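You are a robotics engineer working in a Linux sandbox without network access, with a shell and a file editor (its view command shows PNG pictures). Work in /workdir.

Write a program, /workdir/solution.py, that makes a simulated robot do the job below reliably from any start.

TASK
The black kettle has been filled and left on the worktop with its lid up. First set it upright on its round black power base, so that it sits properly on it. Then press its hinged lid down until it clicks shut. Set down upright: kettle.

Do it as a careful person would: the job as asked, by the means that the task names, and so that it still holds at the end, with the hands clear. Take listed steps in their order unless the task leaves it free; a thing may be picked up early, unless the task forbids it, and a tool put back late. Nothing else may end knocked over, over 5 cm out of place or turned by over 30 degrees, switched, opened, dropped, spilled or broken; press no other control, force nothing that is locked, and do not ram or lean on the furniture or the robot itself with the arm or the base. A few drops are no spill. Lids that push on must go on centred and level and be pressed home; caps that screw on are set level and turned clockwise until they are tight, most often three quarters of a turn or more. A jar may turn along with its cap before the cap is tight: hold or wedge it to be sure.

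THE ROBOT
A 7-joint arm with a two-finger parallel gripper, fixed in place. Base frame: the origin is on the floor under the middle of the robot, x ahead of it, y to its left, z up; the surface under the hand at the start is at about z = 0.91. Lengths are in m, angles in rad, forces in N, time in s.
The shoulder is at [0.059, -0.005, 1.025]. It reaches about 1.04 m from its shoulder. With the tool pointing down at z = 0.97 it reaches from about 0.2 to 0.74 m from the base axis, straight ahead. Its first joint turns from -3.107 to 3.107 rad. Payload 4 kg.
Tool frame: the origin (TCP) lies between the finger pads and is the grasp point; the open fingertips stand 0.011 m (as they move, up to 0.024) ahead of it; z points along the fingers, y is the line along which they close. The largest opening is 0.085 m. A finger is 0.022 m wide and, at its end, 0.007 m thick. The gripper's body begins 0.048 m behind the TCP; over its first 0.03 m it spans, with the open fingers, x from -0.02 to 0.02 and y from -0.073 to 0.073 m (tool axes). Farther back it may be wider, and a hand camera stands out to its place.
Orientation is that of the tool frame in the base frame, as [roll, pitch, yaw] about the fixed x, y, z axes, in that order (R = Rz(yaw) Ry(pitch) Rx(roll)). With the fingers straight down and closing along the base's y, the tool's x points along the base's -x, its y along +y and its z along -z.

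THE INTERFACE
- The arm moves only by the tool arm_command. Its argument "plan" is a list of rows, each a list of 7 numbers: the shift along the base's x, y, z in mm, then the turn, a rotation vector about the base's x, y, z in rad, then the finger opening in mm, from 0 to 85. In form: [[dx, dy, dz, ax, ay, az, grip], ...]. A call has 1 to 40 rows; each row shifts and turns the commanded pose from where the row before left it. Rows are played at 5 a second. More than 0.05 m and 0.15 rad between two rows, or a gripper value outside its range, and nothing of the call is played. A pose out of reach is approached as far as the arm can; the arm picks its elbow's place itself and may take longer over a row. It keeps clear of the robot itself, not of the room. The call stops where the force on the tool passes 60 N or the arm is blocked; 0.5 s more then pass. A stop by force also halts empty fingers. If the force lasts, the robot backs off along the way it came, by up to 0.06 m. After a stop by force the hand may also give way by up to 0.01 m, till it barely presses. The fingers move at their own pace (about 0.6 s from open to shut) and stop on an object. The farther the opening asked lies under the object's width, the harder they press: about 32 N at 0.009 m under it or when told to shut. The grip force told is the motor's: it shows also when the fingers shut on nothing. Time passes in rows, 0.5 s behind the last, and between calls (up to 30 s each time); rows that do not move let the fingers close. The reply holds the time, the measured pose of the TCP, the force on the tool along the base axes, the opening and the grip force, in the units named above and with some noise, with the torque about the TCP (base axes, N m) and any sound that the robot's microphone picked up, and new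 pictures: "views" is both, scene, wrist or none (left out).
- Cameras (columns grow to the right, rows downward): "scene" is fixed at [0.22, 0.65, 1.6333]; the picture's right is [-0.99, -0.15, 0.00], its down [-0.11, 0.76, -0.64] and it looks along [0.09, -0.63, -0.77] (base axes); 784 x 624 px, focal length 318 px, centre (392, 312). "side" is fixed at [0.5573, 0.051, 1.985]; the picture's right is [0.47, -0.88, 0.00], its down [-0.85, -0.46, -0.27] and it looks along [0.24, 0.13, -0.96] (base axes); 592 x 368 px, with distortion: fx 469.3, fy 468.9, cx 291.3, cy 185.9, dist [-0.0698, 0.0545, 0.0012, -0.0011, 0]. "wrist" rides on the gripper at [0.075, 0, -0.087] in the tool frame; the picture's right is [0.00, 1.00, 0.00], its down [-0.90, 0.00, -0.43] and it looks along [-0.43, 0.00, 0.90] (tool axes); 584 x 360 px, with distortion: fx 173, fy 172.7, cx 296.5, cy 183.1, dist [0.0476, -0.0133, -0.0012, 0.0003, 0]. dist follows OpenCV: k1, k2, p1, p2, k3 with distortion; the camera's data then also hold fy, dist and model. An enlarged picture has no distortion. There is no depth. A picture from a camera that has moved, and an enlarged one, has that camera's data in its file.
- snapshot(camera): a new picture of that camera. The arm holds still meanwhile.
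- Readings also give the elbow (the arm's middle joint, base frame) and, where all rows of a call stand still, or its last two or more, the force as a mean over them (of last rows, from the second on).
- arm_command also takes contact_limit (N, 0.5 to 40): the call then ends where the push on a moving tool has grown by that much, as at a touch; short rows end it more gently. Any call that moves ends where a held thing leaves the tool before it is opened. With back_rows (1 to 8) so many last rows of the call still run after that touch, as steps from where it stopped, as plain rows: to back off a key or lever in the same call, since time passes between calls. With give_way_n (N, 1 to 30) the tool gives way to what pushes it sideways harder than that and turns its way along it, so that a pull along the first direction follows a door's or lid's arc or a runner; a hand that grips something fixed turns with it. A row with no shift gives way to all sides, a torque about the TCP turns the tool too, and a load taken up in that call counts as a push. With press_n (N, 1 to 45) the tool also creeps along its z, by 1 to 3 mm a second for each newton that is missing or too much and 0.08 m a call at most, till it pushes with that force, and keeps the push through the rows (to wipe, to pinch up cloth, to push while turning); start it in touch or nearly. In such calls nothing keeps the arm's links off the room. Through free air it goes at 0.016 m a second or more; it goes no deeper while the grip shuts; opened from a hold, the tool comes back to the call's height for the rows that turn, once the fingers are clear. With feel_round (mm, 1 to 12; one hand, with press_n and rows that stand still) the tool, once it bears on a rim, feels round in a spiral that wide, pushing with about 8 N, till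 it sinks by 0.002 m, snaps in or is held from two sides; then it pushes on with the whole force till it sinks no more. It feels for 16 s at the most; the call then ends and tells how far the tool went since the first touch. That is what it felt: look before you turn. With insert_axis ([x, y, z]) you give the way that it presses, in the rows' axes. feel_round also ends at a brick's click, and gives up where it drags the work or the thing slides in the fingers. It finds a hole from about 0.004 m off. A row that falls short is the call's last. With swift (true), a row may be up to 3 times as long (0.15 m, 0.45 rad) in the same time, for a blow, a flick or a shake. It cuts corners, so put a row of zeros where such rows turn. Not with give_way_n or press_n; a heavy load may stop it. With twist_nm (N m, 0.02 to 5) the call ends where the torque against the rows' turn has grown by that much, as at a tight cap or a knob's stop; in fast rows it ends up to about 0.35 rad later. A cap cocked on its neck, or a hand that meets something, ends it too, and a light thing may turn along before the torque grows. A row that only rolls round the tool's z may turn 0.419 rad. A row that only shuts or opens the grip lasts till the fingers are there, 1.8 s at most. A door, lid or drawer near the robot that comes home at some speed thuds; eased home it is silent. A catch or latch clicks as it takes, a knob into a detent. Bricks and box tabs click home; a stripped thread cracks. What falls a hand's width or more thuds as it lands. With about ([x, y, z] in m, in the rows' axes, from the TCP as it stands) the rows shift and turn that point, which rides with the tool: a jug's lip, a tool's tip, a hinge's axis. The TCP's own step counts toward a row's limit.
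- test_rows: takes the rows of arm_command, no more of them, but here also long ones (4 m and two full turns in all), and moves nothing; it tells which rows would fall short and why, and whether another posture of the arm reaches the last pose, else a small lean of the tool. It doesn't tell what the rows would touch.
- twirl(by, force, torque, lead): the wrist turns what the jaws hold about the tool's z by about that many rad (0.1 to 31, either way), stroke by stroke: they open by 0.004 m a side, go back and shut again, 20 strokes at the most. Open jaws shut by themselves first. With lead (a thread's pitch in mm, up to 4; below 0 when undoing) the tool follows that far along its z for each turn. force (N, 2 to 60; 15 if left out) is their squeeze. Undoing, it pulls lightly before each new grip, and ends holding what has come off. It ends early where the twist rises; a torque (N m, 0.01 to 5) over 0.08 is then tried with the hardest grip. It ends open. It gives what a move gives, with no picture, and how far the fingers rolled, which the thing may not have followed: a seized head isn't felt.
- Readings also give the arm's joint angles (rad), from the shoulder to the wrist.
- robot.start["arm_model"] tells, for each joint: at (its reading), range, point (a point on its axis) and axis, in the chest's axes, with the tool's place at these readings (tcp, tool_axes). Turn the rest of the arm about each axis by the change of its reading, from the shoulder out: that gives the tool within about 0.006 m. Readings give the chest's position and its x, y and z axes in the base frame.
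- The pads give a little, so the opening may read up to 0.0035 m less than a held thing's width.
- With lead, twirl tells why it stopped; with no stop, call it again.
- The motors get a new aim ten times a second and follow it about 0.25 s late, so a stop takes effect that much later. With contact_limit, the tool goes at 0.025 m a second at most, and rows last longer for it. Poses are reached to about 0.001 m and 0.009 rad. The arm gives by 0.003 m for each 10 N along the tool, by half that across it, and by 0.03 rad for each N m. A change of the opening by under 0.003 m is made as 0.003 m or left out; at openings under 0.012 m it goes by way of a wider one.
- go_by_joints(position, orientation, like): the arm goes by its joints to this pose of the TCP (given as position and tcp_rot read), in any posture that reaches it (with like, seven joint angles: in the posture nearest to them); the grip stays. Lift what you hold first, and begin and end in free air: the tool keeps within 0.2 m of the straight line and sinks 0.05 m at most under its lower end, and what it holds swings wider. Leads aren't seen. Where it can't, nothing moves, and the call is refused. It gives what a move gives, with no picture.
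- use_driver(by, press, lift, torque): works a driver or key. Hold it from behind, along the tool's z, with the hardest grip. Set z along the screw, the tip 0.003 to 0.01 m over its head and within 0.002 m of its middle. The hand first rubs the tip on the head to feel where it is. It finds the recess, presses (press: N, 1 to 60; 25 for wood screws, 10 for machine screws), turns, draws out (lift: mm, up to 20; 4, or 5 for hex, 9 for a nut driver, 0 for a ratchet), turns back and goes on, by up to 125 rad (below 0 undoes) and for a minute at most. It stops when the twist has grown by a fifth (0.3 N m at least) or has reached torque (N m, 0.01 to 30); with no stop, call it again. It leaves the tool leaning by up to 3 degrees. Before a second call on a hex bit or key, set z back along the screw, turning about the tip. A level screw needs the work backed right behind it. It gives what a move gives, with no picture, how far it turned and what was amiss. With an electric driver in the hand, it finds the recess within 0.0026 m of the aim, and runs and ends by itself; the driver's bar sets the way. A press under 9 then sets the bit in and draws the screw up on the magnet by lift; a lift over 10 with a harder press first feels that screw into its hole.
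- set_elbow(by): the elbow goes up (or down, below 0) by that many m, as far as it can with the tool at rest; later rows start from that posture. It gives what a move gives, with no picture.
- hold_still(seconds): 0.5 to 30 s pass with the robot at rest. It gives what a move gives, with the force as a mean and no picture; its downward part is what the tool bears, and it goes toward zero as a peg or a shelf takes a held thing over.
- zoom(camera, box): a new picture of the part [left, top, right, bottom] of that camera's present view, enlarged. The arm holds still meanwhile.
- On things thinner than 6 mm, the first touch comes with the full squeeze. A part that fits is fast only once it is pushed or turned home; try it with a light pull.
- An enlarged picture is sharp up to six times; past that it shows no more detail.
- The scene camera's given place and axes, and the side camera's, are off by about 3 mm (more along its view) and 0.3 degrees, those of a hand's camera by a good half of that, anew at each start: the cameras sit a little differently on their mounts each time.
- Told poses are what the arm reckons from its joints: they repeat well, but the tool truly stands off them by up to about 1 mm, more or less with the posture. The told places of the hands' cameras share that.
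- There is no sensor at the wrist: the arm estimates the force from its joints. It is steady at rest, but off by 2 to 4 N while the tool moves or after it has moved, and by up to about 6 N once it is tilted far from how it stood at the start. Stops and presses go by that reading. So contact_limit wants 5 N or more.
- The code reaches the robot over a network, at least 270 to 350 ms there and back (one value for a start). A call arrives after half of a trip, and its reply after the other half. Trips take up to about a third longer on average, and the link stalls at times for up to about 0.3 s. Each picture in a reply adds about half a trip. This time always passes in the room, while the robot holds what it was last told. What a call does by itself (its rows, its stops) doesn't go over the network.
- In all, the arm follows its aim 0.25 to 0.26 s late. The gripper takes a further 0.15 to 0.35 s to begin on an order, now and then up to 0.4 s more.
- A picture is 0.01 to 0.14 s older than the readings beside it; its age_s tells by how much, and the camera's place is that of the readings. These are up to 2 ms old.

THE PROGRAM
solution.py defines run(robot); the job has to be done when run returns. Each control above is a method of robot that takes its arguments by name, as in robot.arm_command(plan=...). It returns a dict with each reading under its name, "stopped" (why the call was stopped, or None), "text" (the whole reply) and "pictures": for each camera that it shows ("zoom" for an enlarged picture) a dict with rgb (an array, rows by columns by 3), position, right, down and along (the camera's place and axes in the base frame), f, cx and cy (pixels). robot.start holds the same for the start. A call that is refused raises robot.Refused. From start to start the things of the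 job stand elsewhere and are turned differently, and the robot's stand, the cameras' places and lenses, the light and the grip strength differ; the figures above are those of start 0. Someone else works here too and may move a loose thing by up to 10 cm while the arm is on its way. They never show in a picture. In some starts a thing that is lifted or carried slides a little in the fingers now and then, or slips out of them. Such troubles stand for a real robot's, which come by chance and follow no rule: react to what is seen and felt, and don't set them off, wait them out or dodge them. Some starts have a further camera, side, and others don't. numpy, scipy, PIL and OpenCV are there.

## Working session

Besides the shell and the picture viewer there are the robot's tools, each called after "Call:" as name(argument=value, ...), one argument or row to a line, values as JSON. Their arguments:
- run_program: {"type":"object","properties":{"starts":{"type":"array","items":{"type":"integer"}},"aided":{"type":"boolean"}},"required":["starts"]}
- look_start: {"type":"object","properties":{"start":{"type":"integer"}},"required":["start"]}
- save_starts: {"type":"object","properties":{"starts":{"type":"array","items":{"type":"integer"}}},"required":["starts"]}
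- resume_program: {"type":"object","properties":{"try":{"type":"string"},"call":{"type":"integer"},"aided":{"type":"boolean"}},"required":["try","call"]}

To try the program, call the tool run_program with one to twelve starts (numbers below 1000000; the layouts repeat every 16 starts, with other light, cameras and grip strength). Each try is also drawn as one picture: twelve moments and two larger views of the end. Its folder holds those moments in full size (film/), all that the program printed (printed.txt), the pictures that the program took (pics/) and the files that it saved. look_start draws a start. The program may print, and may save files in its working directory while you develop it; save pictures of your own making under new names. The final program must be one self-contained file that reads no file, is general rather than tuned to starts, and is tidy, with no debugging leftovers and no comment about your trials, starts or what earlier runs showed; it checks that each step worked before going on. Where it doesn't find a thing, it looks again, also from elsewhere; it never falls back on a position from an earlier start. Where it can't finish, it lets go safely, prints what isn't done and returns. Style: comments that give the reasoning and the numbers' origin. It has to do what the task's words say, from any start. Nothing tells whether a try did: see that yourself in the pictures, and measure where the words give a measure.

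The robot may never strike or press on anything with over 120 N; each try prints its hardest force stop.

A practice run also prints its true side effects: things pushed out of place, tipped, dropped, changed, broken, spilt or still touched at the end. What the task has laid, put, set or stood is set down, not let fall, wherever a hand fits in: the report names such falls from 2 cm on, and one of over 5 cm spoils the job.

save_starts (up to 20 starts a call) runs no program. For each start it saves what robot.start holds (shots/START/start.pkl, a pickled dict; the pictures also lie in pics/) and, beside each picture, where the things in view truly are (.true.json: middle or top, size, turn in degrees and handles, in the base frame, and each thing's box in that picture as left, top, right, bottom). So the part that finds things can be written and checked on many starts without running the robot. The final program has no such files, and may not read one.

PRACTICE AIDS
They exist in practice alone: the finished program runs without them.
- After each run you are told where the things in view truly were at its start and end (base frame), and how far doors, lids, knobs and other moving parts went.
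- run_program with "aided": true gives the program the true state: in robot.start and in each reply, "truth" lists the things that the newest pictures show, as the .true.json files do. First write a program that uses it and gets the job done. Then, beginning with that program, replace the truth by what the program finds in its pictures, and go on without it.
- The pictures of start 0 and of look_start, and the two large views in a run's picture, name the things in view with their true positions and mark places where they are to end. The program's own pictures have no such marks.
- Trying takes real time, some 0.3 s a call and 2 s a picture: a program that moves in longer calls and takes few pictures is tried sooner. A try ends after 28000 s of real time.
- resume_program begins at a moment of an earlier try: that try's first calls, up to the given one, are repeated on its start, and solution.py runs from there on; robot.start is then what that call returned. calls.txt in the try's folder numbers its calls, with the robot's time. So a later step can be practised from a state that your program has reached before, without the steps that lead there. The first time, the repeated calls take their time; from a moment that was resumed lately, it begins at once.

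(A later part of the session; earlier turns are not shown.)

Call:
run_program(
  starts=[313,314,315,316,317,318,319,320],
)

```text
start 313: the program ran to its end; ended at 296 s after 124 calls; force stops 0; side effects: none; picture: runs/059_start313/film.png
truly, at the start (base frame, m): kettle middle [0.615, 0.059, 1.008], turned -59.0 degrees; kettle base top [0.845, -0.165, 0.927], turned -50.0 degrees; kettle lid middle [0.627, 0.04, 1.166], turned to 81.9 degrees (shut 0.0, open 82.0); hob power key middle [0.332, -0.098, 0.916], slid to -0.0 (shut 0.0, open 0.002); hob minus key middle [0.303, -0.127, 0.916], slid to -0.0 (shut 0.0, open 0.002); kettle switch middle [0.545, -0.012, 0.932], turned to -0.0 degrees (shut 0.0, open 14.0); hob plus key middle [0.275, -0.155, 0.916], slid to -0.0 (shut 0.0, open 0.002); hob one zone key middle [0.233, -0.197, 0.916], slid to -0.0 (shut 0.0, open 0.002); pan lid middle [0.403, -0.304, 1.021], turned -135.0 degrees; hob two zone key middle [0.204, -0.226, 0.916], slid to -0.0 (shut 0.0, open 0.002); saucepan middle [0.387, -0.357, 0.967], turned -107.0 degrees; hob three zone key middle [0.176, -0.254, 0.916], slid to -0.0 (shut 0.0, open 0.002); hob four zone key middle [0.148, -0.282, 0.916], slid to -0.0 (shut 0.0, open 0.002); pan lid middle [0.608, -0.361, 1.031], turned -135.0 degrees
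truly, at the end (base frame, m): kettle middle [0.829, -0.137, 1.024], turned 124.0 degrees; kettle base top [0.845, -0.165, 0.927], turned -50.0 degrees; kettle lid middle [0.844, -0.16, 1.125], turned to -0.0 degrees (shut 0.0, open 82.0)
truly, parts that move: kettle lid turns from 0 (shut) to 82 (open) degrees: 81.9 at the start, -0 to 82 on the way, -0 at the end; hob power key slides from 0 (shut) to 2 (open) mm: -0 at the start, -0 to -0 on the way, -0 at the end; hob minus key slides from 0 (shut) to 2 (open) mm: -0 at the start, -0 to -0 on the way, -0 at the end; kettle switch turns from 0 (shut) to 14 (open) degrees: -0 at the start, -0 to -0 on the way, 0 at the end; hob plus key slides from 0 (shut) to 2 (open) mm: -0 at the start, -0 to -0 on the way, -0 at the end; hob one zone key slides from 0 (shut) to 2 (open) mm: -0 at the start, -0 to -0 on the way, -0 at the end; hob two zone key slides from 0 (shut) to 2 (open) mm: -0 at the start, -0 to -0 on the way, -0 at the end; hob three zone key slides from 0 (shut) to 2 (open) mm: -0 at the start, -0 to -0 on the way, -0 at the end
Done: the kettle sits on its base, and its lid has clicked shut.

start 314: the program ran to its end; ended at 246 s after 102 calls; force stops 0; side effects: none; picture: runs/059_start314/film.png
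truly, at the start (base frame, m): kettle middle [0.668, 0.201, 1.008], turned -71.0 degrees; kettle base top [0.756, -0.107, 0.927], turned -52.0 degrees; kettle lid middle [0.675, 0.18, 1.166], turned to 81.9 degrees (shut 0.0, open 82.0); kettle switch middle [0.584, 0.147, 0.932], turned to -0.0 degrees (shut 0.0, open 14.0); hob power key middle [0.332, -0.098, 0.916], slid to -0.0 (shut 0.0, open 0.002); hob minus key middle [0.303, -0.127, 0.916], slid to -0.0 (shut 0.0, open 0.002); hob plus key middle [0.275, -0.155, 0.916], slid to -0.0 (shut 0.0, open 0.002); kettle base middle [0.756, -0.107, 0.921], turned -52.0 degrees; dryer water tank middle [0.636, 0.06, 0.762], slid to 0.0 (shut 0.0, open 0.26); pan lid middle [0.403, -0.304, 1.021], turned -135.0 degrees; dryer dial middle [0.336, -0.079, 0.762], turned to 0.0 degrees (shut 0.0, open 300.0); hob one zone key middle [0.233, -0.197, 0.916], slid to -0.0 (shut 0.0, open 0.002); toaster browning dial middle [0.892, 0.048, 0.948], turned to 100.0 degrees (shut 0.0, open 250.0); dryer power button middle [0.288, -0.129, 0.795], slid to -0.0 (shut 0.0, open 0.003)
truly, at the end (base frame, m): kettle middle [0.745, -0.076, 1.024], turned 105.0 degrees; kettle base top [0.756, -0.107, 0.927], turned -52.0 degrees; kettle lid middle [0.752, -0.103, 1.125], turned to -0.0 degrees (shut 0.0, open 82.0); hob power key middle [0.332, -0.098, 0.916], slid to -0.0 (shut 0.0, open 0.002); hob minus key middle [0.303, -0.127, 0.916], slid to -0.0 (shut 0.0, open 0.002)
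truly, parts that move: kettle lid turns from 0 (shut) to 82 (open) degrees: 81.9 at the start, -0 to 82 on the way, -0 at the end; kettle switch turns from 0 (shut) to 14 (open) degrees: -0 at the start, -0 to -0 on the way, 0 at the end; hob power key slides from 0 (shut) to 2 (open) mm: -0 at the start, -0 to -0 on the way, -0 at the end; hob minus key slides from 0 (shut) to 2 (open) mm: -0 at the start, -0 to -0 on the way, -0 at the end; hob plus key slides from 0 (shut) to 2 (open) mm: -0 at the start, -0 to -0 on the way, -0 at the end; dryer water tank slides from 0 (shut) to 260 (open) mm: 0 at the start, 0 to 0 on the way, 0 at the end; dryer dial turns from 0 (shut) to 300 (open) degrees: 0 at the start, 0 to 0 on the way, 0 at the end; hob one zone key slides from 0 (shut) to 2 (open) mm: -0 at the start, -0 to -0 on the way, -0 at the end
Done: the kettle sits on its base, and its lid has clicked shut.

start 315: the program ran to its end; ended at 204 s after 88 calls; force stops 0; side effects: none; picture: runs/059_start315/film.png
truly, at the start (base frame, m): kettle middle [0.672, 0.208, 1.008], turned -167.0 degrees; kettle base top [0.824, -0.093, 0.927], turned -1.0 degrees; kettle lid middle [0.651, 0.202, 1.166], turned to 81.9 degrees (shut 0.0, open 82.0); hob power key middle [0.367, -0.063, 0.916], slid to -0.0 (shut 0.0, open 0.002); hob minus key middle [0.339, -0.091, 0.916], slid to -0.0 (shut 0.0, open 0.002); kettle switch middle [0.627, 0.296, 0.932], turned to -0.0 degrees (shut 0.0, open 14.0); hob plus key middle [0.31, -0.12, 0.916], slid to -0.0 (shut 0.0, open 0.002); pan lid middle [0.438, -0.269, 1.021], turned -135.0 degrees; dryer dial middle [0.371, -0.043, 0.762], turned to 0.0 degrees (shut 0.0, open 300.0); dryer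 water tank middle [0.671, 0.095, 0.762], slid to 0.0 (shut 0.0, open 0.26); saucepan middle [0.422, -0.322, 0.967], turned -107.0 degrees; kettle base middle [0.824, -0.093, 0.921], turned -1.0 degrees
truly, at the end (base frame, m): kettle middle [0.81, -0.067, 1.024], turned 112.0 degrees; kettle base top [0.825, -0.093, 0.927], turned -2.0 degrees; kettle lid middle [0.82, -0.094, 1.125], turned to -0.0 degrees (shut 0.0, open 82.0)
truly, parts that move: kettle lid turns from 0 (shut) to 82 (open) degrees: 81.9 at the start, -0 to 81.9 on the way, -0 at the end; hob power key slides from 0 (shut) to 2 (open) mm: -0 at the start, -0 to -0 on the way, -0 at the end; hob minus key slides from 0 (shut) to 2 (open) mm: -0 at the start, -0 to -0 on the way, -0 at the end; kettle switch turns from 0 (shut) to 14 (open) degrees: -0 at the start, -0 to -0 on the way, 0 at the end; hob plus key slides from 0 (shut) to 2 (open) mm: -0 at the start, -0 to -0 on the way, -0 at the end; dryer dial turns from 0 (shut) to 300 (open) degrees: 0 at the start, 0 to 0 on the way, 0 at the end; dryer water tank slides from 0 (shut) to 260 (open) mm: 0 at the start, 0 to 0 on the way, 0 at the end; grease filter flap turns from 0 (shut) to 70 (open) degrees: 0.4 at the start, 0.4 to 0.4 on the way, 0.4 at the end
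Done: the kettle sits on its base, and its lid has clicked shut.

start 316: the program ran to its end; ended at 317 s after 128 calls; force stops 0; side effects: none; picture: runs/059_start316/film.png
truly, at the start (base frame, m): kettle middle [0.636, 0.203, 1.008], turned -51.0 degrees; kettle base top [0.769, -0.042, 0.927], turned -97.0 degrees; kettle lid middle [0.65, 0.187, 1.166], turned to 81.9 degrees (shut 0.0, open 82.0); kettle switch middle [0.576, 0.124, 0.932], turned to -0.0 degrees (shut 0.0, open 14.0); hob power key middle [0.332, -0.028, 0.916], slid to -0.0 (shut 0.0, open 0.002); hob minus key middle [0.303, -0.056, 0.916], slid to -0.0 (shut 0.0, open 0.002); hob plus key middle [0.275, -0.084, 0.916], slid to -0.0 (shut 0.0, open 0.002); pan lid middle [0.403, -0.233, 1.021], turned -135.0 degrees; kettle base middle [0.769, -0.042, 0.921], turned -97.0 degrees; dryer water tank middle [0.636, 0.131, 0.762], slid to 0.0 (shut 0.0, open 0.26); hob one zone key middle [0.233, -0.127, 0.916], slid to -0.0 (shut 0.0, open 0.002); saucepan middle [0.387, -0.287, 0.967], turned -107.0 degrees; dryer dial middle [0.336, -0.008, 0.762], turned to 0.0 degrees (shut 0.0, open 300.0); pan lid middle [0.608, -0.29, 1.031], turned -135.0 degrees; hob two zone key middle [0.204, -0.155, 0.916], slid to -0.0 (shut 0.0, open 0.002); stew pan middle [0.608, -0.29, 0.964], turned -135.0 degrees
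truly, at the end (base frame, m): kettle middle [0.758, -0.016, 1.024], turned 111.0 degrees; kettle base top [0.769, -0.042, 0.927], turned -97.0 degrees; kettle lid middle [0.767, -0.043, 1.125], turned to -0.0 degrees (shut 0.0, open 82.0); hob power key middle [0.332, -0.028, 0.916], slid to -0.0 (shut 0.0, open 0.002); hob minus key middle [0.303, -0.056, 0.916], slid to -0.0 (shut 0.0, open 0.002); pan lid middle [0.403, -0.233, 1.021], turned -135.0 degrees
truly, parts that move: kettle lid turns from 0 (shut) to 82 (open) degrees: 81.9 at the start, -0 to 82 on the way, -0 at the end; kettle switch turns from 0 (shut) to 14 (open) degrees: -0 at the start, -0 to -0 on the way, 0 at the end; hob power key slides from 0 (shut) to 2 (open) mm: -0 at the start, -0 to -0 on the way, -0 at the end; hob minus key slides from 0 (shut) to 2 (open) mm: -0 at the start, -0 to -0 on the way, -0 at the end; hob plus key slides from 0 (shut) to 2 (open) mm: -0 at the start, -0 to -0 on the way, -0 at the end; dryer water tank slides from 0 (shut) to 260 (open) mm: 0 at the start, 0 to 0 on the way, 0 at the end; hob one zone key slides from 0 (shut) to 2 (open) mm: -0 at the start, -0 to -0 on the way, -0 at the end; dryer dial turns from 0 (shut) to 300 (open) degrees: 0 at the start, 0 to 0 on the way, 0 at the end
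Done: the kettle sits on its base, and its lid has clicked shut.

start 317: the program ran to its end; ended at 908 s after 404 calls; force stops 0; side effects: kettle base was pushed out of place; picture: runs/059_start317/film.png
truly, at the start (base frame, m): kettle middle [0.68, 0.1, 1.008], turned 157.0 degrees; kettle base top [0.887, -0.221, 0.927], turned 52.0 degrees; kettle lid middle [0.659, 0.108, 1.166], turned to 81.9 degrees (shut 0.0, open 82.0); hob power key middle [0.367, -0.063, 0.916], slid to -0.0 (shut 0.0, open 0.002); hob minus key middle [0.339, -0.091, 0.916], slid to -0.0 (shut 0.0, open 0.002); hob plus key middle [0.31, -0.12, 0.916], slid to -0.0 (shut 0.0, open 0.002); hob one zone key middle [0.268, -0.162, 0.916], slid to -0.0 (shut 0.0, open 0.002); pan lid middle [0.438, -0.269, 1.021], turned -135.0 degrees; hob two zone key middle [0.24, -0.19, 0.916], slid to -0.0 (shut 0.0, open 0.002); hob three zone key middle [0.211, -0.218, 0.916], slid to -0.0 (shut 0.0, open 0.002); saucepan middle [0.422, -0.322, 0.967], turned -107.0 degrees; hob four zone key middle [0.183, -0.247, 0.916], slid to -0.0 (shut 0.0, open 0.002); kettle switch middle [0.695, 0.198, 0.932], turned to -0.0 degrees (shut 0.0, open 14.0); pan lid middle [0.643, -0.325, 1.031], turned -135.0 degrees
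truly, at the end (base frame, m): kettle middle [0.93, -0.175, 1.024], turned 88.0 degrees; kettle base top [0.929, -0.211, 0.927], turned 87.0 degrees; kettle lid middle [0.929, -0.203, 1.125], turned to -0.0 degrees (shut 0.0, open 82.0)
truly, parts that move: kettle lid turns from 0 (shut) to 82 (open) degrees: 81.9 at the start, -0 to 81.9 on the way, -0 at the end; hob power key slides from 0 (shut) to 2 (open) mm: -0 at the start, -0 to -0 on the way, -0 at the end; hob minus key slides from 0 (shut) to 2 (open) mm: -0 at the start, -0 to -0 on the way, -0 at the end; hob plus key slides from 0 (shut) to 2 (open) mm: -0 at the start, -0 to -0 on the way, -0 at the end; hob one zone key slides from 0 (shut) to 2 (open) mm: -0 at the start, -0 to -0 on the way, -0 at the end; hob two zone key slides from 0 (shut) to 2 (open) mm: -0 at the start, -0 to -0 on the way, -0 at the end; hob three zone key slides from 0 (shut) to 2 (open) mm: -0 at the start, -0 to -0 on the way, -0 at the end; hob four zone key slides from 0 (shut) to 2 (open) mm: -0 at the start, -0 to -0 on the way, -0 at the end
Done: the kettle sits on its base, and its lid has clicked shut.

start 318: the program ran to its end; ended at 213 s after 97 calls; force stops 0; side effects: none; picture: runs/059_start318/film.png
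truly, at the start (base frame, m): kettle middle [0.71, 0.178, 1.008], turned 108.0 degrees; kettle base top [0.823, -0.149, 0.927], turned 58.0 degrees; kettle lid middle [0.703, 0.199, 1.166], turned to 81.9 degrees (shut 0.0, open 82.0); hob power key middle [0.332, -0.098, 0.916], slid to -0.0 (shut 0.0, open 0.002); hob minus key middle [0.303, -0.127, 0.916], slid to -0.0 (shut 0.0, open 0.002); dryer water tank middle [0.636, 0.06, 0.762], slid to 0.0 (shut 0.0, open 0.26); pan lid middle [0.403, -0.304, 1.021], turned -135.0 degrees; kettle switch middle [0.794, 0.231, 0.932], turned to -0.0 degrees (shut 0.0, open 14.0); dryer dial middle [0.336, -0.079, 0.762], turned to 0.0 degrees (shut 0.0, open 300.0); hob one zone key middle [0.233, -0.197, 0.916], slid to -0.0 (shut 0.0, open 0.002); kettle cord middle [0.827, -0.192, 1.03]; saucepan middle [0.387, -0.357, 0.967], turned -107.0 degrees; toaster browning dial middle [0.892, 0.048, 0.948], turned to 100.0 degrees (shut 0.0, open 250.0); kettle base middle [0.823, -0.149, 0.921], turned 58.0 degrees; pan lid middle [0.608, -0.361, 1.031], turned -135.0 degrees
truly, at the end (base frame, m): kettle middle [0.806, -0.123, 1.024], turned 132.0 degrees; kettle base top [0.823, -0.149, 0.927], turned 58.0 degrees; kettle lid middle [0.824, -0.144, 1.125], turned to -0.0 degrees (shut 0.0, open 82.0)
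truly, parts that move: kettle lid turns from 0 (shut) to 82 (open) degrees: 81.9 at the start, -0 to 81.9 on the way, -0 at the end; hob power key slides from 0 (shut) to 2 (open) mm: -0 at the start, -0 to -0 on the way, -0 at the end; hob minus key slides from 0 (shut) to 2 (open) mm: -0 at the start, -0 to -0 on the way, -0 at the end; dryer water tank slides from 0 (shut) to 260 (open) mm: 0 at the start, 0 to 0 on the way, 0 at the end; kettle switch turns from 0 (shut) to 14 (open) degrees: -0 at the start, -0 to -0 on the way, 0 at the end; dryer dial turns from 0 (shut) to 300 (open) degrees: 0 at the start, 0 to 0 on the way, 0 at the end; hob one zone key slides from 0 (shut) to 2 (open) mm: -0 at the start, -0 to -0 on the way, -0 at the end; toaster browning dial turns from 0 (shut) to 250 (open) degrees: 100 at the start, 100 to 100 on the way, 100 at the end
Done: the kettle sits on its base, and its lid has clicked shut.

start 319: the program ran to its end; ended at 250 s after 103 calls; force stops 0; side effects: none; picture: runs/059_start319/film.png
truly, at the start (base frame, m): kettle middle [0.704, 0.152, 1.008], turned 31.0 degrees; kettle base top [0.814, -0.121, 0.927], turned -173.0 degrees; kettle lid middle [0.723, 0.164, 1.166], turned to 81.9 degrees (shut 0.0, open 82.0); hob power key middle [0.332, -0.028, 0.916], slid to -0.0 (shut 0.0, open 0.002); hob minus key middle [0.303, -0.056, 0.916], slid to -0.0 (shut 0.0, open 0.002); hob plus key middle [0.275, -0.084, 0.916], slid to -0.0 (shut 0.0, open 0.002); pan lid middle [0.403, -0.233, 1.021], turned -135.0 degrees; hob one zone key middle [0.233, -0.127, 0.916], slid to -0.0 (shut 0.0, open 0.002); hob two zone key middle [0.204, -0.155, 0.916], slid to -0.0 (shut 0.0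, open 0.002); saucepan middle [0.387, -0.287, 0.967], turned -107.0 degrees; hob three zone key middle [0.176, -0.183, 0.916], slid to -0.0 (shut 0.0, open 0.002); hob four zone key middle [0.148, -0.211, 0.916], slid to -0.0 (shut 0.0, open 0.002); pan lid middle [0.608, -0.29, 1.031], turned -135.0 degrees; stew pan middle [0.608, -0.29, 0.964], turned -135.0 degrees
truly, at the end (base frame, m): kettle middle [0.797, -0.091, 1.024], turned 113.0 degrees; kettle base top [0.814, -0.121, 0.927], turned -173.0 degrees; kettle lid middle [0.807, -0.117, 1.125], turned to -0.0 degrees (shut 0.0, open 82.0); hob power key middle [0.332, -0.028, 0.916], slid to -0.0 (shut 0.0, open 0.002); pan lid middle [0.403, -0.233, 1.021], turned -135.0 degrees; hob minus key middle [0.303, -0.056, 0.916], slid to -0.0 (shut 0.0, open 0.002)
truly, parts that move: kettle lid turns from 0 (shut) to 82 (open) degrees: 81.9 at the start, -0 to 82 on the way, -0 at the end; hob power key slides from 0 (shut) to 2 (open) mm: -0 at the start, -0 to -0 on the way, -0 at the end; hob minus key slides from 0 (shut) to 2 (open) mm: -0 at the start, -0 to -0 on the way, -0 at the end; hob plus key slides from 0 (shut) to 2 (open) mm: -0 at the start, -0 to -0 on the way, -0 at the end; hob one zone key slides from 0 (shut) to 2 (open) mm: -0 at the start, -0 to -0 on the way, -0 at the end; hob two zone key slides from 0 (shut) to 2 (open) mm: -0 at the start, -0 to -0 on the way, -0 at the end; hob three zone key slides from 0 (shut) to 2 (open) mm: -0 at the start, -0 to -0 on the way, -0 at the end; hob four zone key slides from 0 (shut) to 2 (open) mm: -0 at the start, -0 to -0 on the way, -0 at the end
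Done: the kettle sits on its base, and its lid has clicked shut.

start 320: the program ran to its end; ended at 342 s after 144 calls; force stops 0; side effects: none; picture: runs/059_start320/film.png
truly, at the start (base frame, m): kettle middle [0.781, 0.251, 1.008], turned 135.0 degrees; kettle base top [0.841, -0.134, 0.927], turned 0.0 degrees; kettle lid middle [0.765, 0.266, 1.166], turned to 81.9 degrees (shut 0.0, open 82.0); hob power key middle [0.367, -0.063, 0.916], slid to -0.0 (shut 0.0, open 0.002); hob minus key middle [0.339, -0.091, 0.916], slid to -0.0 (shut 0.0, open 0.002); hob plus key middle [0.31, -0.12, 0.916], slid to -0.0 (shut 0.0, open 0.002); pan lid middle [0.438, -0.269, 1.021], turned -135.0 degrees; hob one zone key middle [0.268, -0.162, 0.916], slid to -0.0 (shut 0.0, open 0.002); dryer dial middle [0.371, -0.043, 0.762], turned to 0.0 degrees (shut 0.0, open 300.0); dryer water tank middle [0.671, 0.095, 0.762], slid to 0.0 (shut 0.0, open 0.26); saucepan middle [0.422, -0.322, 0.967], turned -107.0 degrees; hob two zone key middle [0.24, -0.19, 0.916], slid to -0.0 (shut 0.0, open 0.002)
truly, at the end (base frame, m): kettle middle [0.824, -0.105, 1.029], turned 100.0 degrees; kettle base top [0.84, -0.137, 0.927], turned 0.0 degrees; kettle lid middle [0.822, -0.134, 1.129], turned to -0.0 degrees (shut 0.0, open 82.0)
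truly, parts that move: kettle lid turns from 0 (shut) to 82 (open) degrees: 81.9 at the start, -0 to 81.9 on the way, -0 at the end; hob power key slides from 0 (shut) to 2 (open) mm: -0 at the start, -0 to -0 on the way, -0 at the end; hob minus key slides from 0 (shut) to 2 (open) mm: -0 at the start, -0 to -0 on the way, -0 at the end; hob plus key slides from 0 (shut) to 2 (open) mm: -0 at the start, -0 to -0 on the way, -0 at the end; hob one zone key slides from 0 (shut) to 2 (open) mm: -0 at the start, -0 to -0 on the way, -0 at the end; dryer dial turns from 0 (shut) to 300 (open) degrees: 0 at the start, 0 to 0 on the way, 0 at the end; dryer water tank slides from 0 (shut) to 260 (open) mm: 0 at the start, 0 to 0 on the way, 0 at the end; hob two zone key slides from 0 (shut) to 2 (open) mm: -0 at the start, -0 to -0 on the way, -0 at the end
Not quite done: the kettle is in the middle of its base and its lid has clicked shut, but it leans by 4 degrees; the cord could not be cleared off the seat.
```

View /workdir/runs/059_start317/film.png

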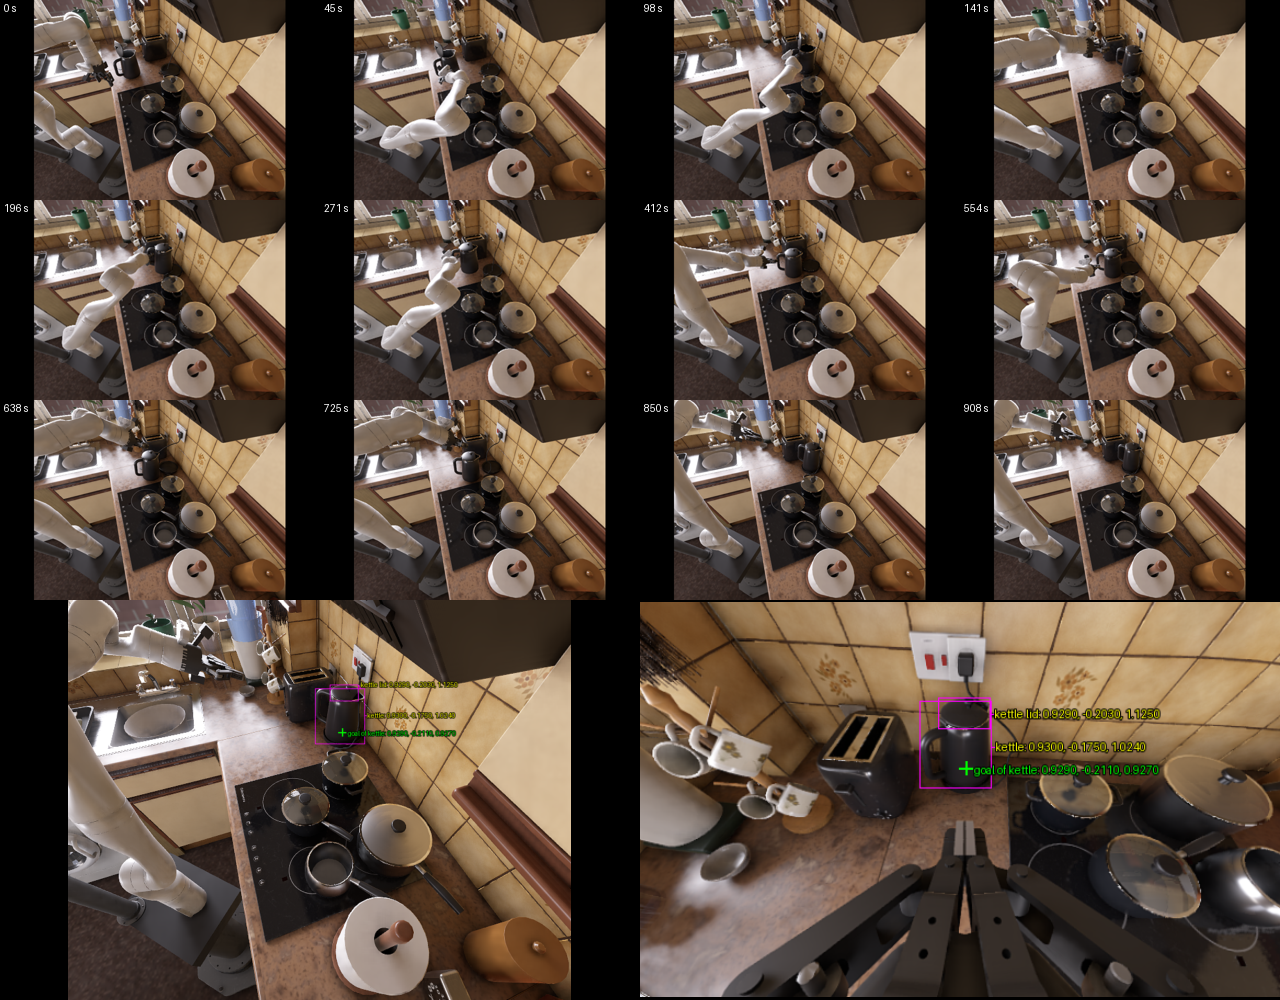

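```bash
cd /workdir && ls runs/059_start317 && ls runs/059_start317/pics | wc -l && cut -c1-150 runs/059_start317/calls.txt | sed -n 1,30p; grep -n -i "stop\|heard" runs/059_start317/calls.txt | cut -c1-200 | head -40; ls dev; cat dev/build.sh; cat dev/rp.py
```

```text
calls.txt
film
film.png
pics
printed.txt
solution.py
336
1 3.3 s arm_command
2 13.3 s go_by_joints
3 13.7 s snapshot
4 14.1 s snapshot
5 18.0 s go_by_joints
6 18.3 s zoom
7 18.8 s zoom
8 23.1 s go_by_joints
9 23.4 s snapshot
10 23.9 s snapshot
11 24.6 s zoom
12 25.1 s zoom
13 29.7 s go_by_joints
14 32.8 s go_by_joints
15 44.8 s arm_command
16 45.0 s zoom
17 45.5 s zoom
18 46.9 s arm_command
19 50.0 s arm_command
20 52.4 s arm_command
21 54.8 s arm_command
22 59.0 s arm_command
23 59.3 s zoom
24 63.0 s arm_command
25 63.3 s zoom
26 67.2 s arm_command
27 67.5 s zoom
28 70.6 s arm_command
29 70.9 s zoom
30 73.6 s arm_command
b1.py
b2.py
b3.py
basemove.py
brief.py
build.sh
clr.py
cm.py
cm2.py
cm3.py
cm4.py
cordtop.py
e1.py
e2.py
e3.py
e4.py
e5.py
e6.py
e7.py
e8.py
final.sh
grips.py
h.py
hook.py
kin.py
lib.py
lid.py
mos.py
ms.py
off.py
p1.py
q1.py
r1.py
regress.py
replan.py
rimfit.py
rimfit2.py
room.py
rp.py
s1.py
s2.py
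s3.py
s4.py
s5.py
s6.py
s7.py
shape0.py
shifted.py
show.sh
sim.py
sub.py
sweep.sh
t1.py
t10.py
t11.py
t12.py
t2.py
t3.py
t4.py
t5.py
t6.py
t7.py
t8.py
t9.py
tri.py
tri2.py
v13.py
vg.py
x1.py
x2.py
x3.py
x4.py
x_cord.py
x_moved.py
x_nolid.py
x_peek.py
x_pinch.py
x_press.py
x_trouble.py
x_twist.py
cd /workdir; cat src/[a-f]_*.py dev/hook.py $1 > solution.py; python3 -c "import solution"
from h import *
def pic(run,n):
    f=glob.glob(f'/workdir/runs/{run}/pics/{n:03d}_*.png')[0]; j=json.load(open(f[:-4]+'.json')); j['rgb']=cv2.imread(f)[:,:,::-1].copy(); return j
```

```bash
cd /workdir && cat dev/hook.py && cat dev/basemove.py && cat dev/h.py && cat dev/s1.py && sh dev/build.sh
```

```text
# ---- development only ----
import pickle as _pk
np.set_printoptions(precision=1, suppress=True, linewidth=200)
_T = {}
_LOG = []
def _p(*a): _LOG.append(' '.join(str(x) for x in a))
_call, _view = Arm.call, Arm.view
_SAVED = []
def _fk(m, q, chest):
    R = np.eye(3); t = np.zeros(3); P = []
    for i in range(7):
        p = np.array(m['point'][i]) + chest; P.append(R @ p + t)
        r = turn(unit(np.array(m['axis'][i])) * (q[i] - m['at'][i])); t = t + R @ (p - r @ p); R = R @ r
    return R @ (np.array(m['tcp']) + chest) + t, R @ np.array(m['tool_axes']).T, P
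def _c(self, control, **kw):
    q0 = np.array(self.reading['joint angles'])
    try: r = _call(self, control, **kw)
    except self.robot.Refused as e:
        _p('   REFUSED', control, e, np.round(kw.get('position', 0), 2).tolist(), np.round(kw.get('like', 0), 2).tolist()); raise
    if control == 'go_by_joints':
        q1 = np.array(r['joint angles']); pts = []
        for s in np.linspace(0, 1, 15):
            p, R, P = _fk(self.robot.start['arm_model'], q0 + s * (q1 - q0), np.array(self.robot.start['chest position']))
            pts += [np.vstack(hand_parts(0.085)) @ R.T + p]
        pts = np.vstack(pts); far = apart(pts, 0) > 0.42
        _p('   swing', q0, q1, 'far top %.2f low %.2f' % (pts[far, 2].max(), pts[:, 2].min()))
    for t in r.get('truth') or []: _T.setdefault(t['name'], {}).update(t)
    if r.get('stopped'): _p('   STOP', r['stopped'][:90])
    for l in r['text'].splitlines():
        if l.startswith('heard'): _p('   ', l, r.get('time'))
    if control in ('zoom', 'snapshot'):
        _SAVED.append(dict(cam=kw['camera'], pic=r['pictures'].get('zoom') or r['pictures'][kw['camera']], p=self.tcp, R=self.axes, gap=self.reading['finger_gap'], elbow=self.reading['elbow'], time=self.reading['time'], truth=_pk.loads(_pk.dumps(_T))))
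    return r
Arm.call = _c
def _true_kettle():
    k = _T['kettle']; l = _T['kettle lid']; c = np.array(k['centre'])
    R = Rotation.align_vectors([np.array(k['handles'][0]) - c, np.array(l['pivot']) - c, np.array(l['axis']) * 0.1], [[0.094, 0, 0.015], [0.030, 0, 0.101], [0, 0.1, 0]])[0].as_matrix()
    return c - R @ [0.0315, 0, 0.098], R
def _lean(R):
    y = bearing(R[:, 0]); return np.degrees([R[:, 2] @ level(y), R[:, 2] @ level(y + np.pi / 2)])
def _log(self, tag, *a, seen=None, nudged=None):
    arm = self.arm; k, b = self.kettle, self.base; r = arm.reading
    if seen: k.support, b.support, b.seen = seen.support, nudged.support, nudged.seen
    s = '%5.1f %-9s %s' % (r['time'], tag, ' '.join(str(np.round(np.array(x) * 1.0, 2).tolist()) for x in a))
    if not a:
        s += 'K %s y%.0f ln%s s%.2f B s%.2f k-b%s' % ((k.foot * 1000).round().astype(int), np.degrees(k.yaw), _lean(k.axes), k.support, b.support, ((k.foot - b.foot) * 1000).round().astype(int))
        if 'kettle' in _T and 'kettle base' in _T:
            c, R = _true_kettle(); B = np.r_[(_T['kettle base'].get('top') or _T['kettle base']['centre'])[:2], TOP]
            s += ' | eK%s ey%.1f eB%s T k-b%s ln%s by%.0f lid%.0f' % (((k.foot - c) * 1000).round().astype(int), np.degrees(wrap(k.yaw - bearing(R[:, 0]))), ((b.foot - B)[:2] * 1000).round().astype(int), ((c - B) * 1000).round().astype(int), _lean(R), _T['kettle base']['yaw'], _T['kettle lid']['now'])
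        s += ' n%d' % getattr(b, 'seen', 0) * (tag == 'hold') + ' | F%s g%.1f/%.0f' % (np.round(r['force']).astype(int), r['finger_gap'] * 1000, r['grip_force'])
        if tag in ('ready', 'hold', 'swivelled', 'pushed'): s += ' q%s' % np.array(r['joint angles'])
    if _SAVED: _SAVED[-1].setdefault('tag', tag); _SAVED[-1].setdefault('skew', arm.scene_skew)
    _p(s)
Job.log = _log
_run = run
def run(robot):
    try: _run(robot)
    finally:
        _pk.dump(_SAVED, open('data.pkl', 'wb')); open('log.txt', 'w').write('\n'.join(_LOG) + '\n')
import pickle,glob,sys,numpy as np
for pat in sys.argv[1:]:
  for f in sorted(glob.glob(f'/workdir/runs/{pat}*/data.pkl')):
    D=[d for d in pickle.load(open(f,'rb')) if 'kettle base' in d['truth']]
    if not D: continue
    b0=np.array(D[0]['truth']['kettle base']['top']); y0=D[0]['truth']['kettle base']['yaw']
    out=[]; last=None
    for d in D:
        b=d['truth']['kettle base']; v=(int(1000*np.linalg.norm((np.array(b['top'])-b0)[:2])),int(b['yaw']-y0))
        if v!=last: out.append('%.0f:%d/%d'%(d['time'],*v)); last=v
    print(f.split('/')[-2],' '.join(out))
import sys,pickle,glob,time,json,copy
sys.path.insert(0,'/workdir/dev')
for f in ('src/a_geom.py','src/b_shapes.py','src/c_view.py','src/d_find.py','src/e_arm.py','src/f_job.py'): exec(open('/workdir/'+f).read())
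from mos import mosaic
from kin import Kin
np.set_printoptions(precision=3,suppress=True,linewidth=200)
def data(s): return pickle.load(open(glob.glob(f'/workdir/runs/01[34]_start{s}/data.pkl')[0],'rb'))
def mkview(pic,cam,p,R,gap,q=None,K=None):
    parts=[x@R.T+p for x in hand_parts(gap)]
    if cam=='wrist': parts=parts[:5]
    elif K is not None:
        P=K.fk(q)[2]; ch=[p-0.26*R[:,2],P[5],P[3],P[1]]
        parts+=[np.vstack([a+0.065*BALL,b+0.065*BALL]) for a,b in zip(ch,ch[1:])]
    return View(pic,0.005 if cam=='wrist' else 0.007,parts)
def kin_of(s): return Kin(pickle.load(open(f'/workdir/shots/{s}/start.pkl','rb'))['arm_model'])
def dview(d,K): return mkview(d['pic'],d['cam'],d['p'],d['R'],d.get('gap',0.085),d['q'],K)
def tk(T):
    k=T['kettle']; a=deg(k['yaw']); c=np.array(k['centre'])-0.0315*level(a); c[2]=k['centre'][2]-0.098
    return Thing(kettle_parts(deg(T['kettle lid']['now'])),c,turn(a*UP))
def tb(T): return Thing(base_parts(),np.r_[T['kettle base']['top'][:2],0.91],np.eye(3))
def draw(v,things,shift=(0,0),up=1):
    c=v.centre; v.centre=c+v.f*np.array(shift); im=v.rgb[:,:,::-1].copy(); im[np.isnan(v.tone)]//=2
    if up!=1: im=cv2.resize(im,None,fx=up,fy=up,interpolation=cv2.INTER_CUBIC)
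    P,N,o=outline(v,things,0.004)
    for u in v.project(P): cv2.circle(im,tuple(int(x) for x in np.round(((u+.5)*up-.5)*16)),14,(0,255,0),-1,cv2.LINE_AA,4)
    v.centre=c; return im

def load(run): return pickle.load(open(glob.glob(f'/workdir/runs/{run}*/data.pkl')[0],'rb'))
SHOULDER=np.array([0.059,-0.005,1.025])
def vw(d):
    parts=[x@d['R'].T+d['p'] for x in hand_parts(d['gap'])]
    if d['cam']=='wrist': return View(d['pic'],0.005,parts[:5])
    J=[d['p']-0.31*d['R'][:,2],np.array(d['elbow']),SHOULDER]
    return View(d['pic'],0.007,parts+[np.vstack([a+0.065*BALL,b+0.065*BALL]) for a,b in zip(J,J[1:])])
def tk6(T):
    k=T['kettle']; l=T['kettle lid']; c=np.array(k['centre'])
    R=Rotation.align_vectors([np.array(k['handles'][0])-c,np.array(l['pivot'])-c,np.array(l['axis'])*0.1],[[0.094,0,0.015],[0.030,0,0.101],[0,0.1,0]])[0].as_matrix()
    return Thing(kettle_parts(deg(l['now'])),c-R@[0.0315,0,0.098],R)

Job.log=lambda *a,**k: None
from h import *
D=load(sys.argv[1]); t0,t1=float(sys.argv[2]),float(sys.argv[3]); nc=int(sys.argv[4]) if len(sys.argv)>4 else 4
S=[d for d in D if t0<=d['time']<=t1]
mosaic([d['pic']['rgb'][:,:,::-1].copy() for d in S],nc,labels=['%s %.0f'%(d['cam'],d['time']) for d in S])
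```

Call:
run_program(
  starts=[317],
  aided=true,
)

```text
start 317: the program ran to its end; ended at 406 s after 190 calls; force stops 0; side effects: kettle base cord was pushed out of place; picture: runs/060_start317/film.png
truly, at the start (base frame, m): kettle middle [0.68, 0.1, 1.008], turned 157.0 degrees; kettle base top [0.887, -0.221, 0.927], turned 52.0 degrees; kettle lid middle [0.659, 0.108, 1.166], turned to 81.9 degrees (shut 0.0, open 82.0); hob power key middle [0.367, -0.063, 0.916], slid to -0.0 (shut 0.0, open 0.002); hob minus key middle [0.339, -0.091, 0.916], slid to -0.0 (shut 0.0, open 0.002); hob plus key middle [0.31, -0.12, 0.916], slid to -0.0 (shut 0.0, open 0.002); hob one zone key middle [0.268, -0.162, 0.916], slid to -0.0 (shut 0.0, open 0.002); pan lid middle [0.438, -0.269, 1.021], turned -135.0 degrees; hob two zone key middle [0.24, -0.19, 0.916], slid to -0.0 (shut 0.0, open 0.002); hob three zone key middle [0.211, -0.218, 0.916], slid to -0.0 (shut 0.0, open 0.002); saucepan middle [0.422, -0.322, 0.967], turned -107.0 degrees; hob four zone key middle [0.183, -0.247, 0.916], slid to -0.0 (shut 0.0, open 0.002); kettle switch middle [0.695, 0.198, 0.932], turned to -0.0 degrees (shut 0.0, open 14.0); pan lid middle [0.643, -0.325, 1.031], turned -135.0 degrees
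truly, at the end (base frame, m): kettle middle [0.904, -0.2, 1.024], turned 100.0 degrees; kettle base top [0.906, -0.234, 0.927], turned 79.0 degrees; kettle lid middle [0.908, -0.228, 1.125], turned to -0.0 degrees (shut 0.0, open 82.0); pan lid middle [0.643, -0.325, 1.031], turned -135.0 degrees; pan lid middle [0.438, -0.269, 1.021], turned -135.0 degrees
truly, parts that move: kettle lid turns from 0 (shut) to 82 (open) degrees: 81.9 at the start, -0 to 81.9 on the way, -0 at the end; hob power key slides from 0 (shut) to 2 (open) mm: -0 at the start, -0 to -0 on the way, -0 at the end; hob minus key slides from 0 (shut) to 2 (open) mm: -0 at the start, -0 to -0 on the way, -0 at the end; hob plus key slides from 0 (shut) to 2 (open) mm: -0 at the start, -0 to -0 on the way, -0 at the end; hob one zone key slides from 0 (shut) to 2 (open) mm: -0 at the start, -0 to -0 on the way, -0 at the end; hob two zone key slides from 0 (shut) to 2 (open) mm: -0 at the start, -0 to -0 on the way, -0 at the end; hob three zone key slides from 0 (shut) to 2 (open) mm: -0 at the start, -0 to -0 on the way, -0 at the end; hob four zone key slides from 0 (shut) to 2 (open) mm: -0 at the start, -0 to -0 on the way, -0 at the end
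Done: the kettle sits on its base, and its lid has clicked shut.
```

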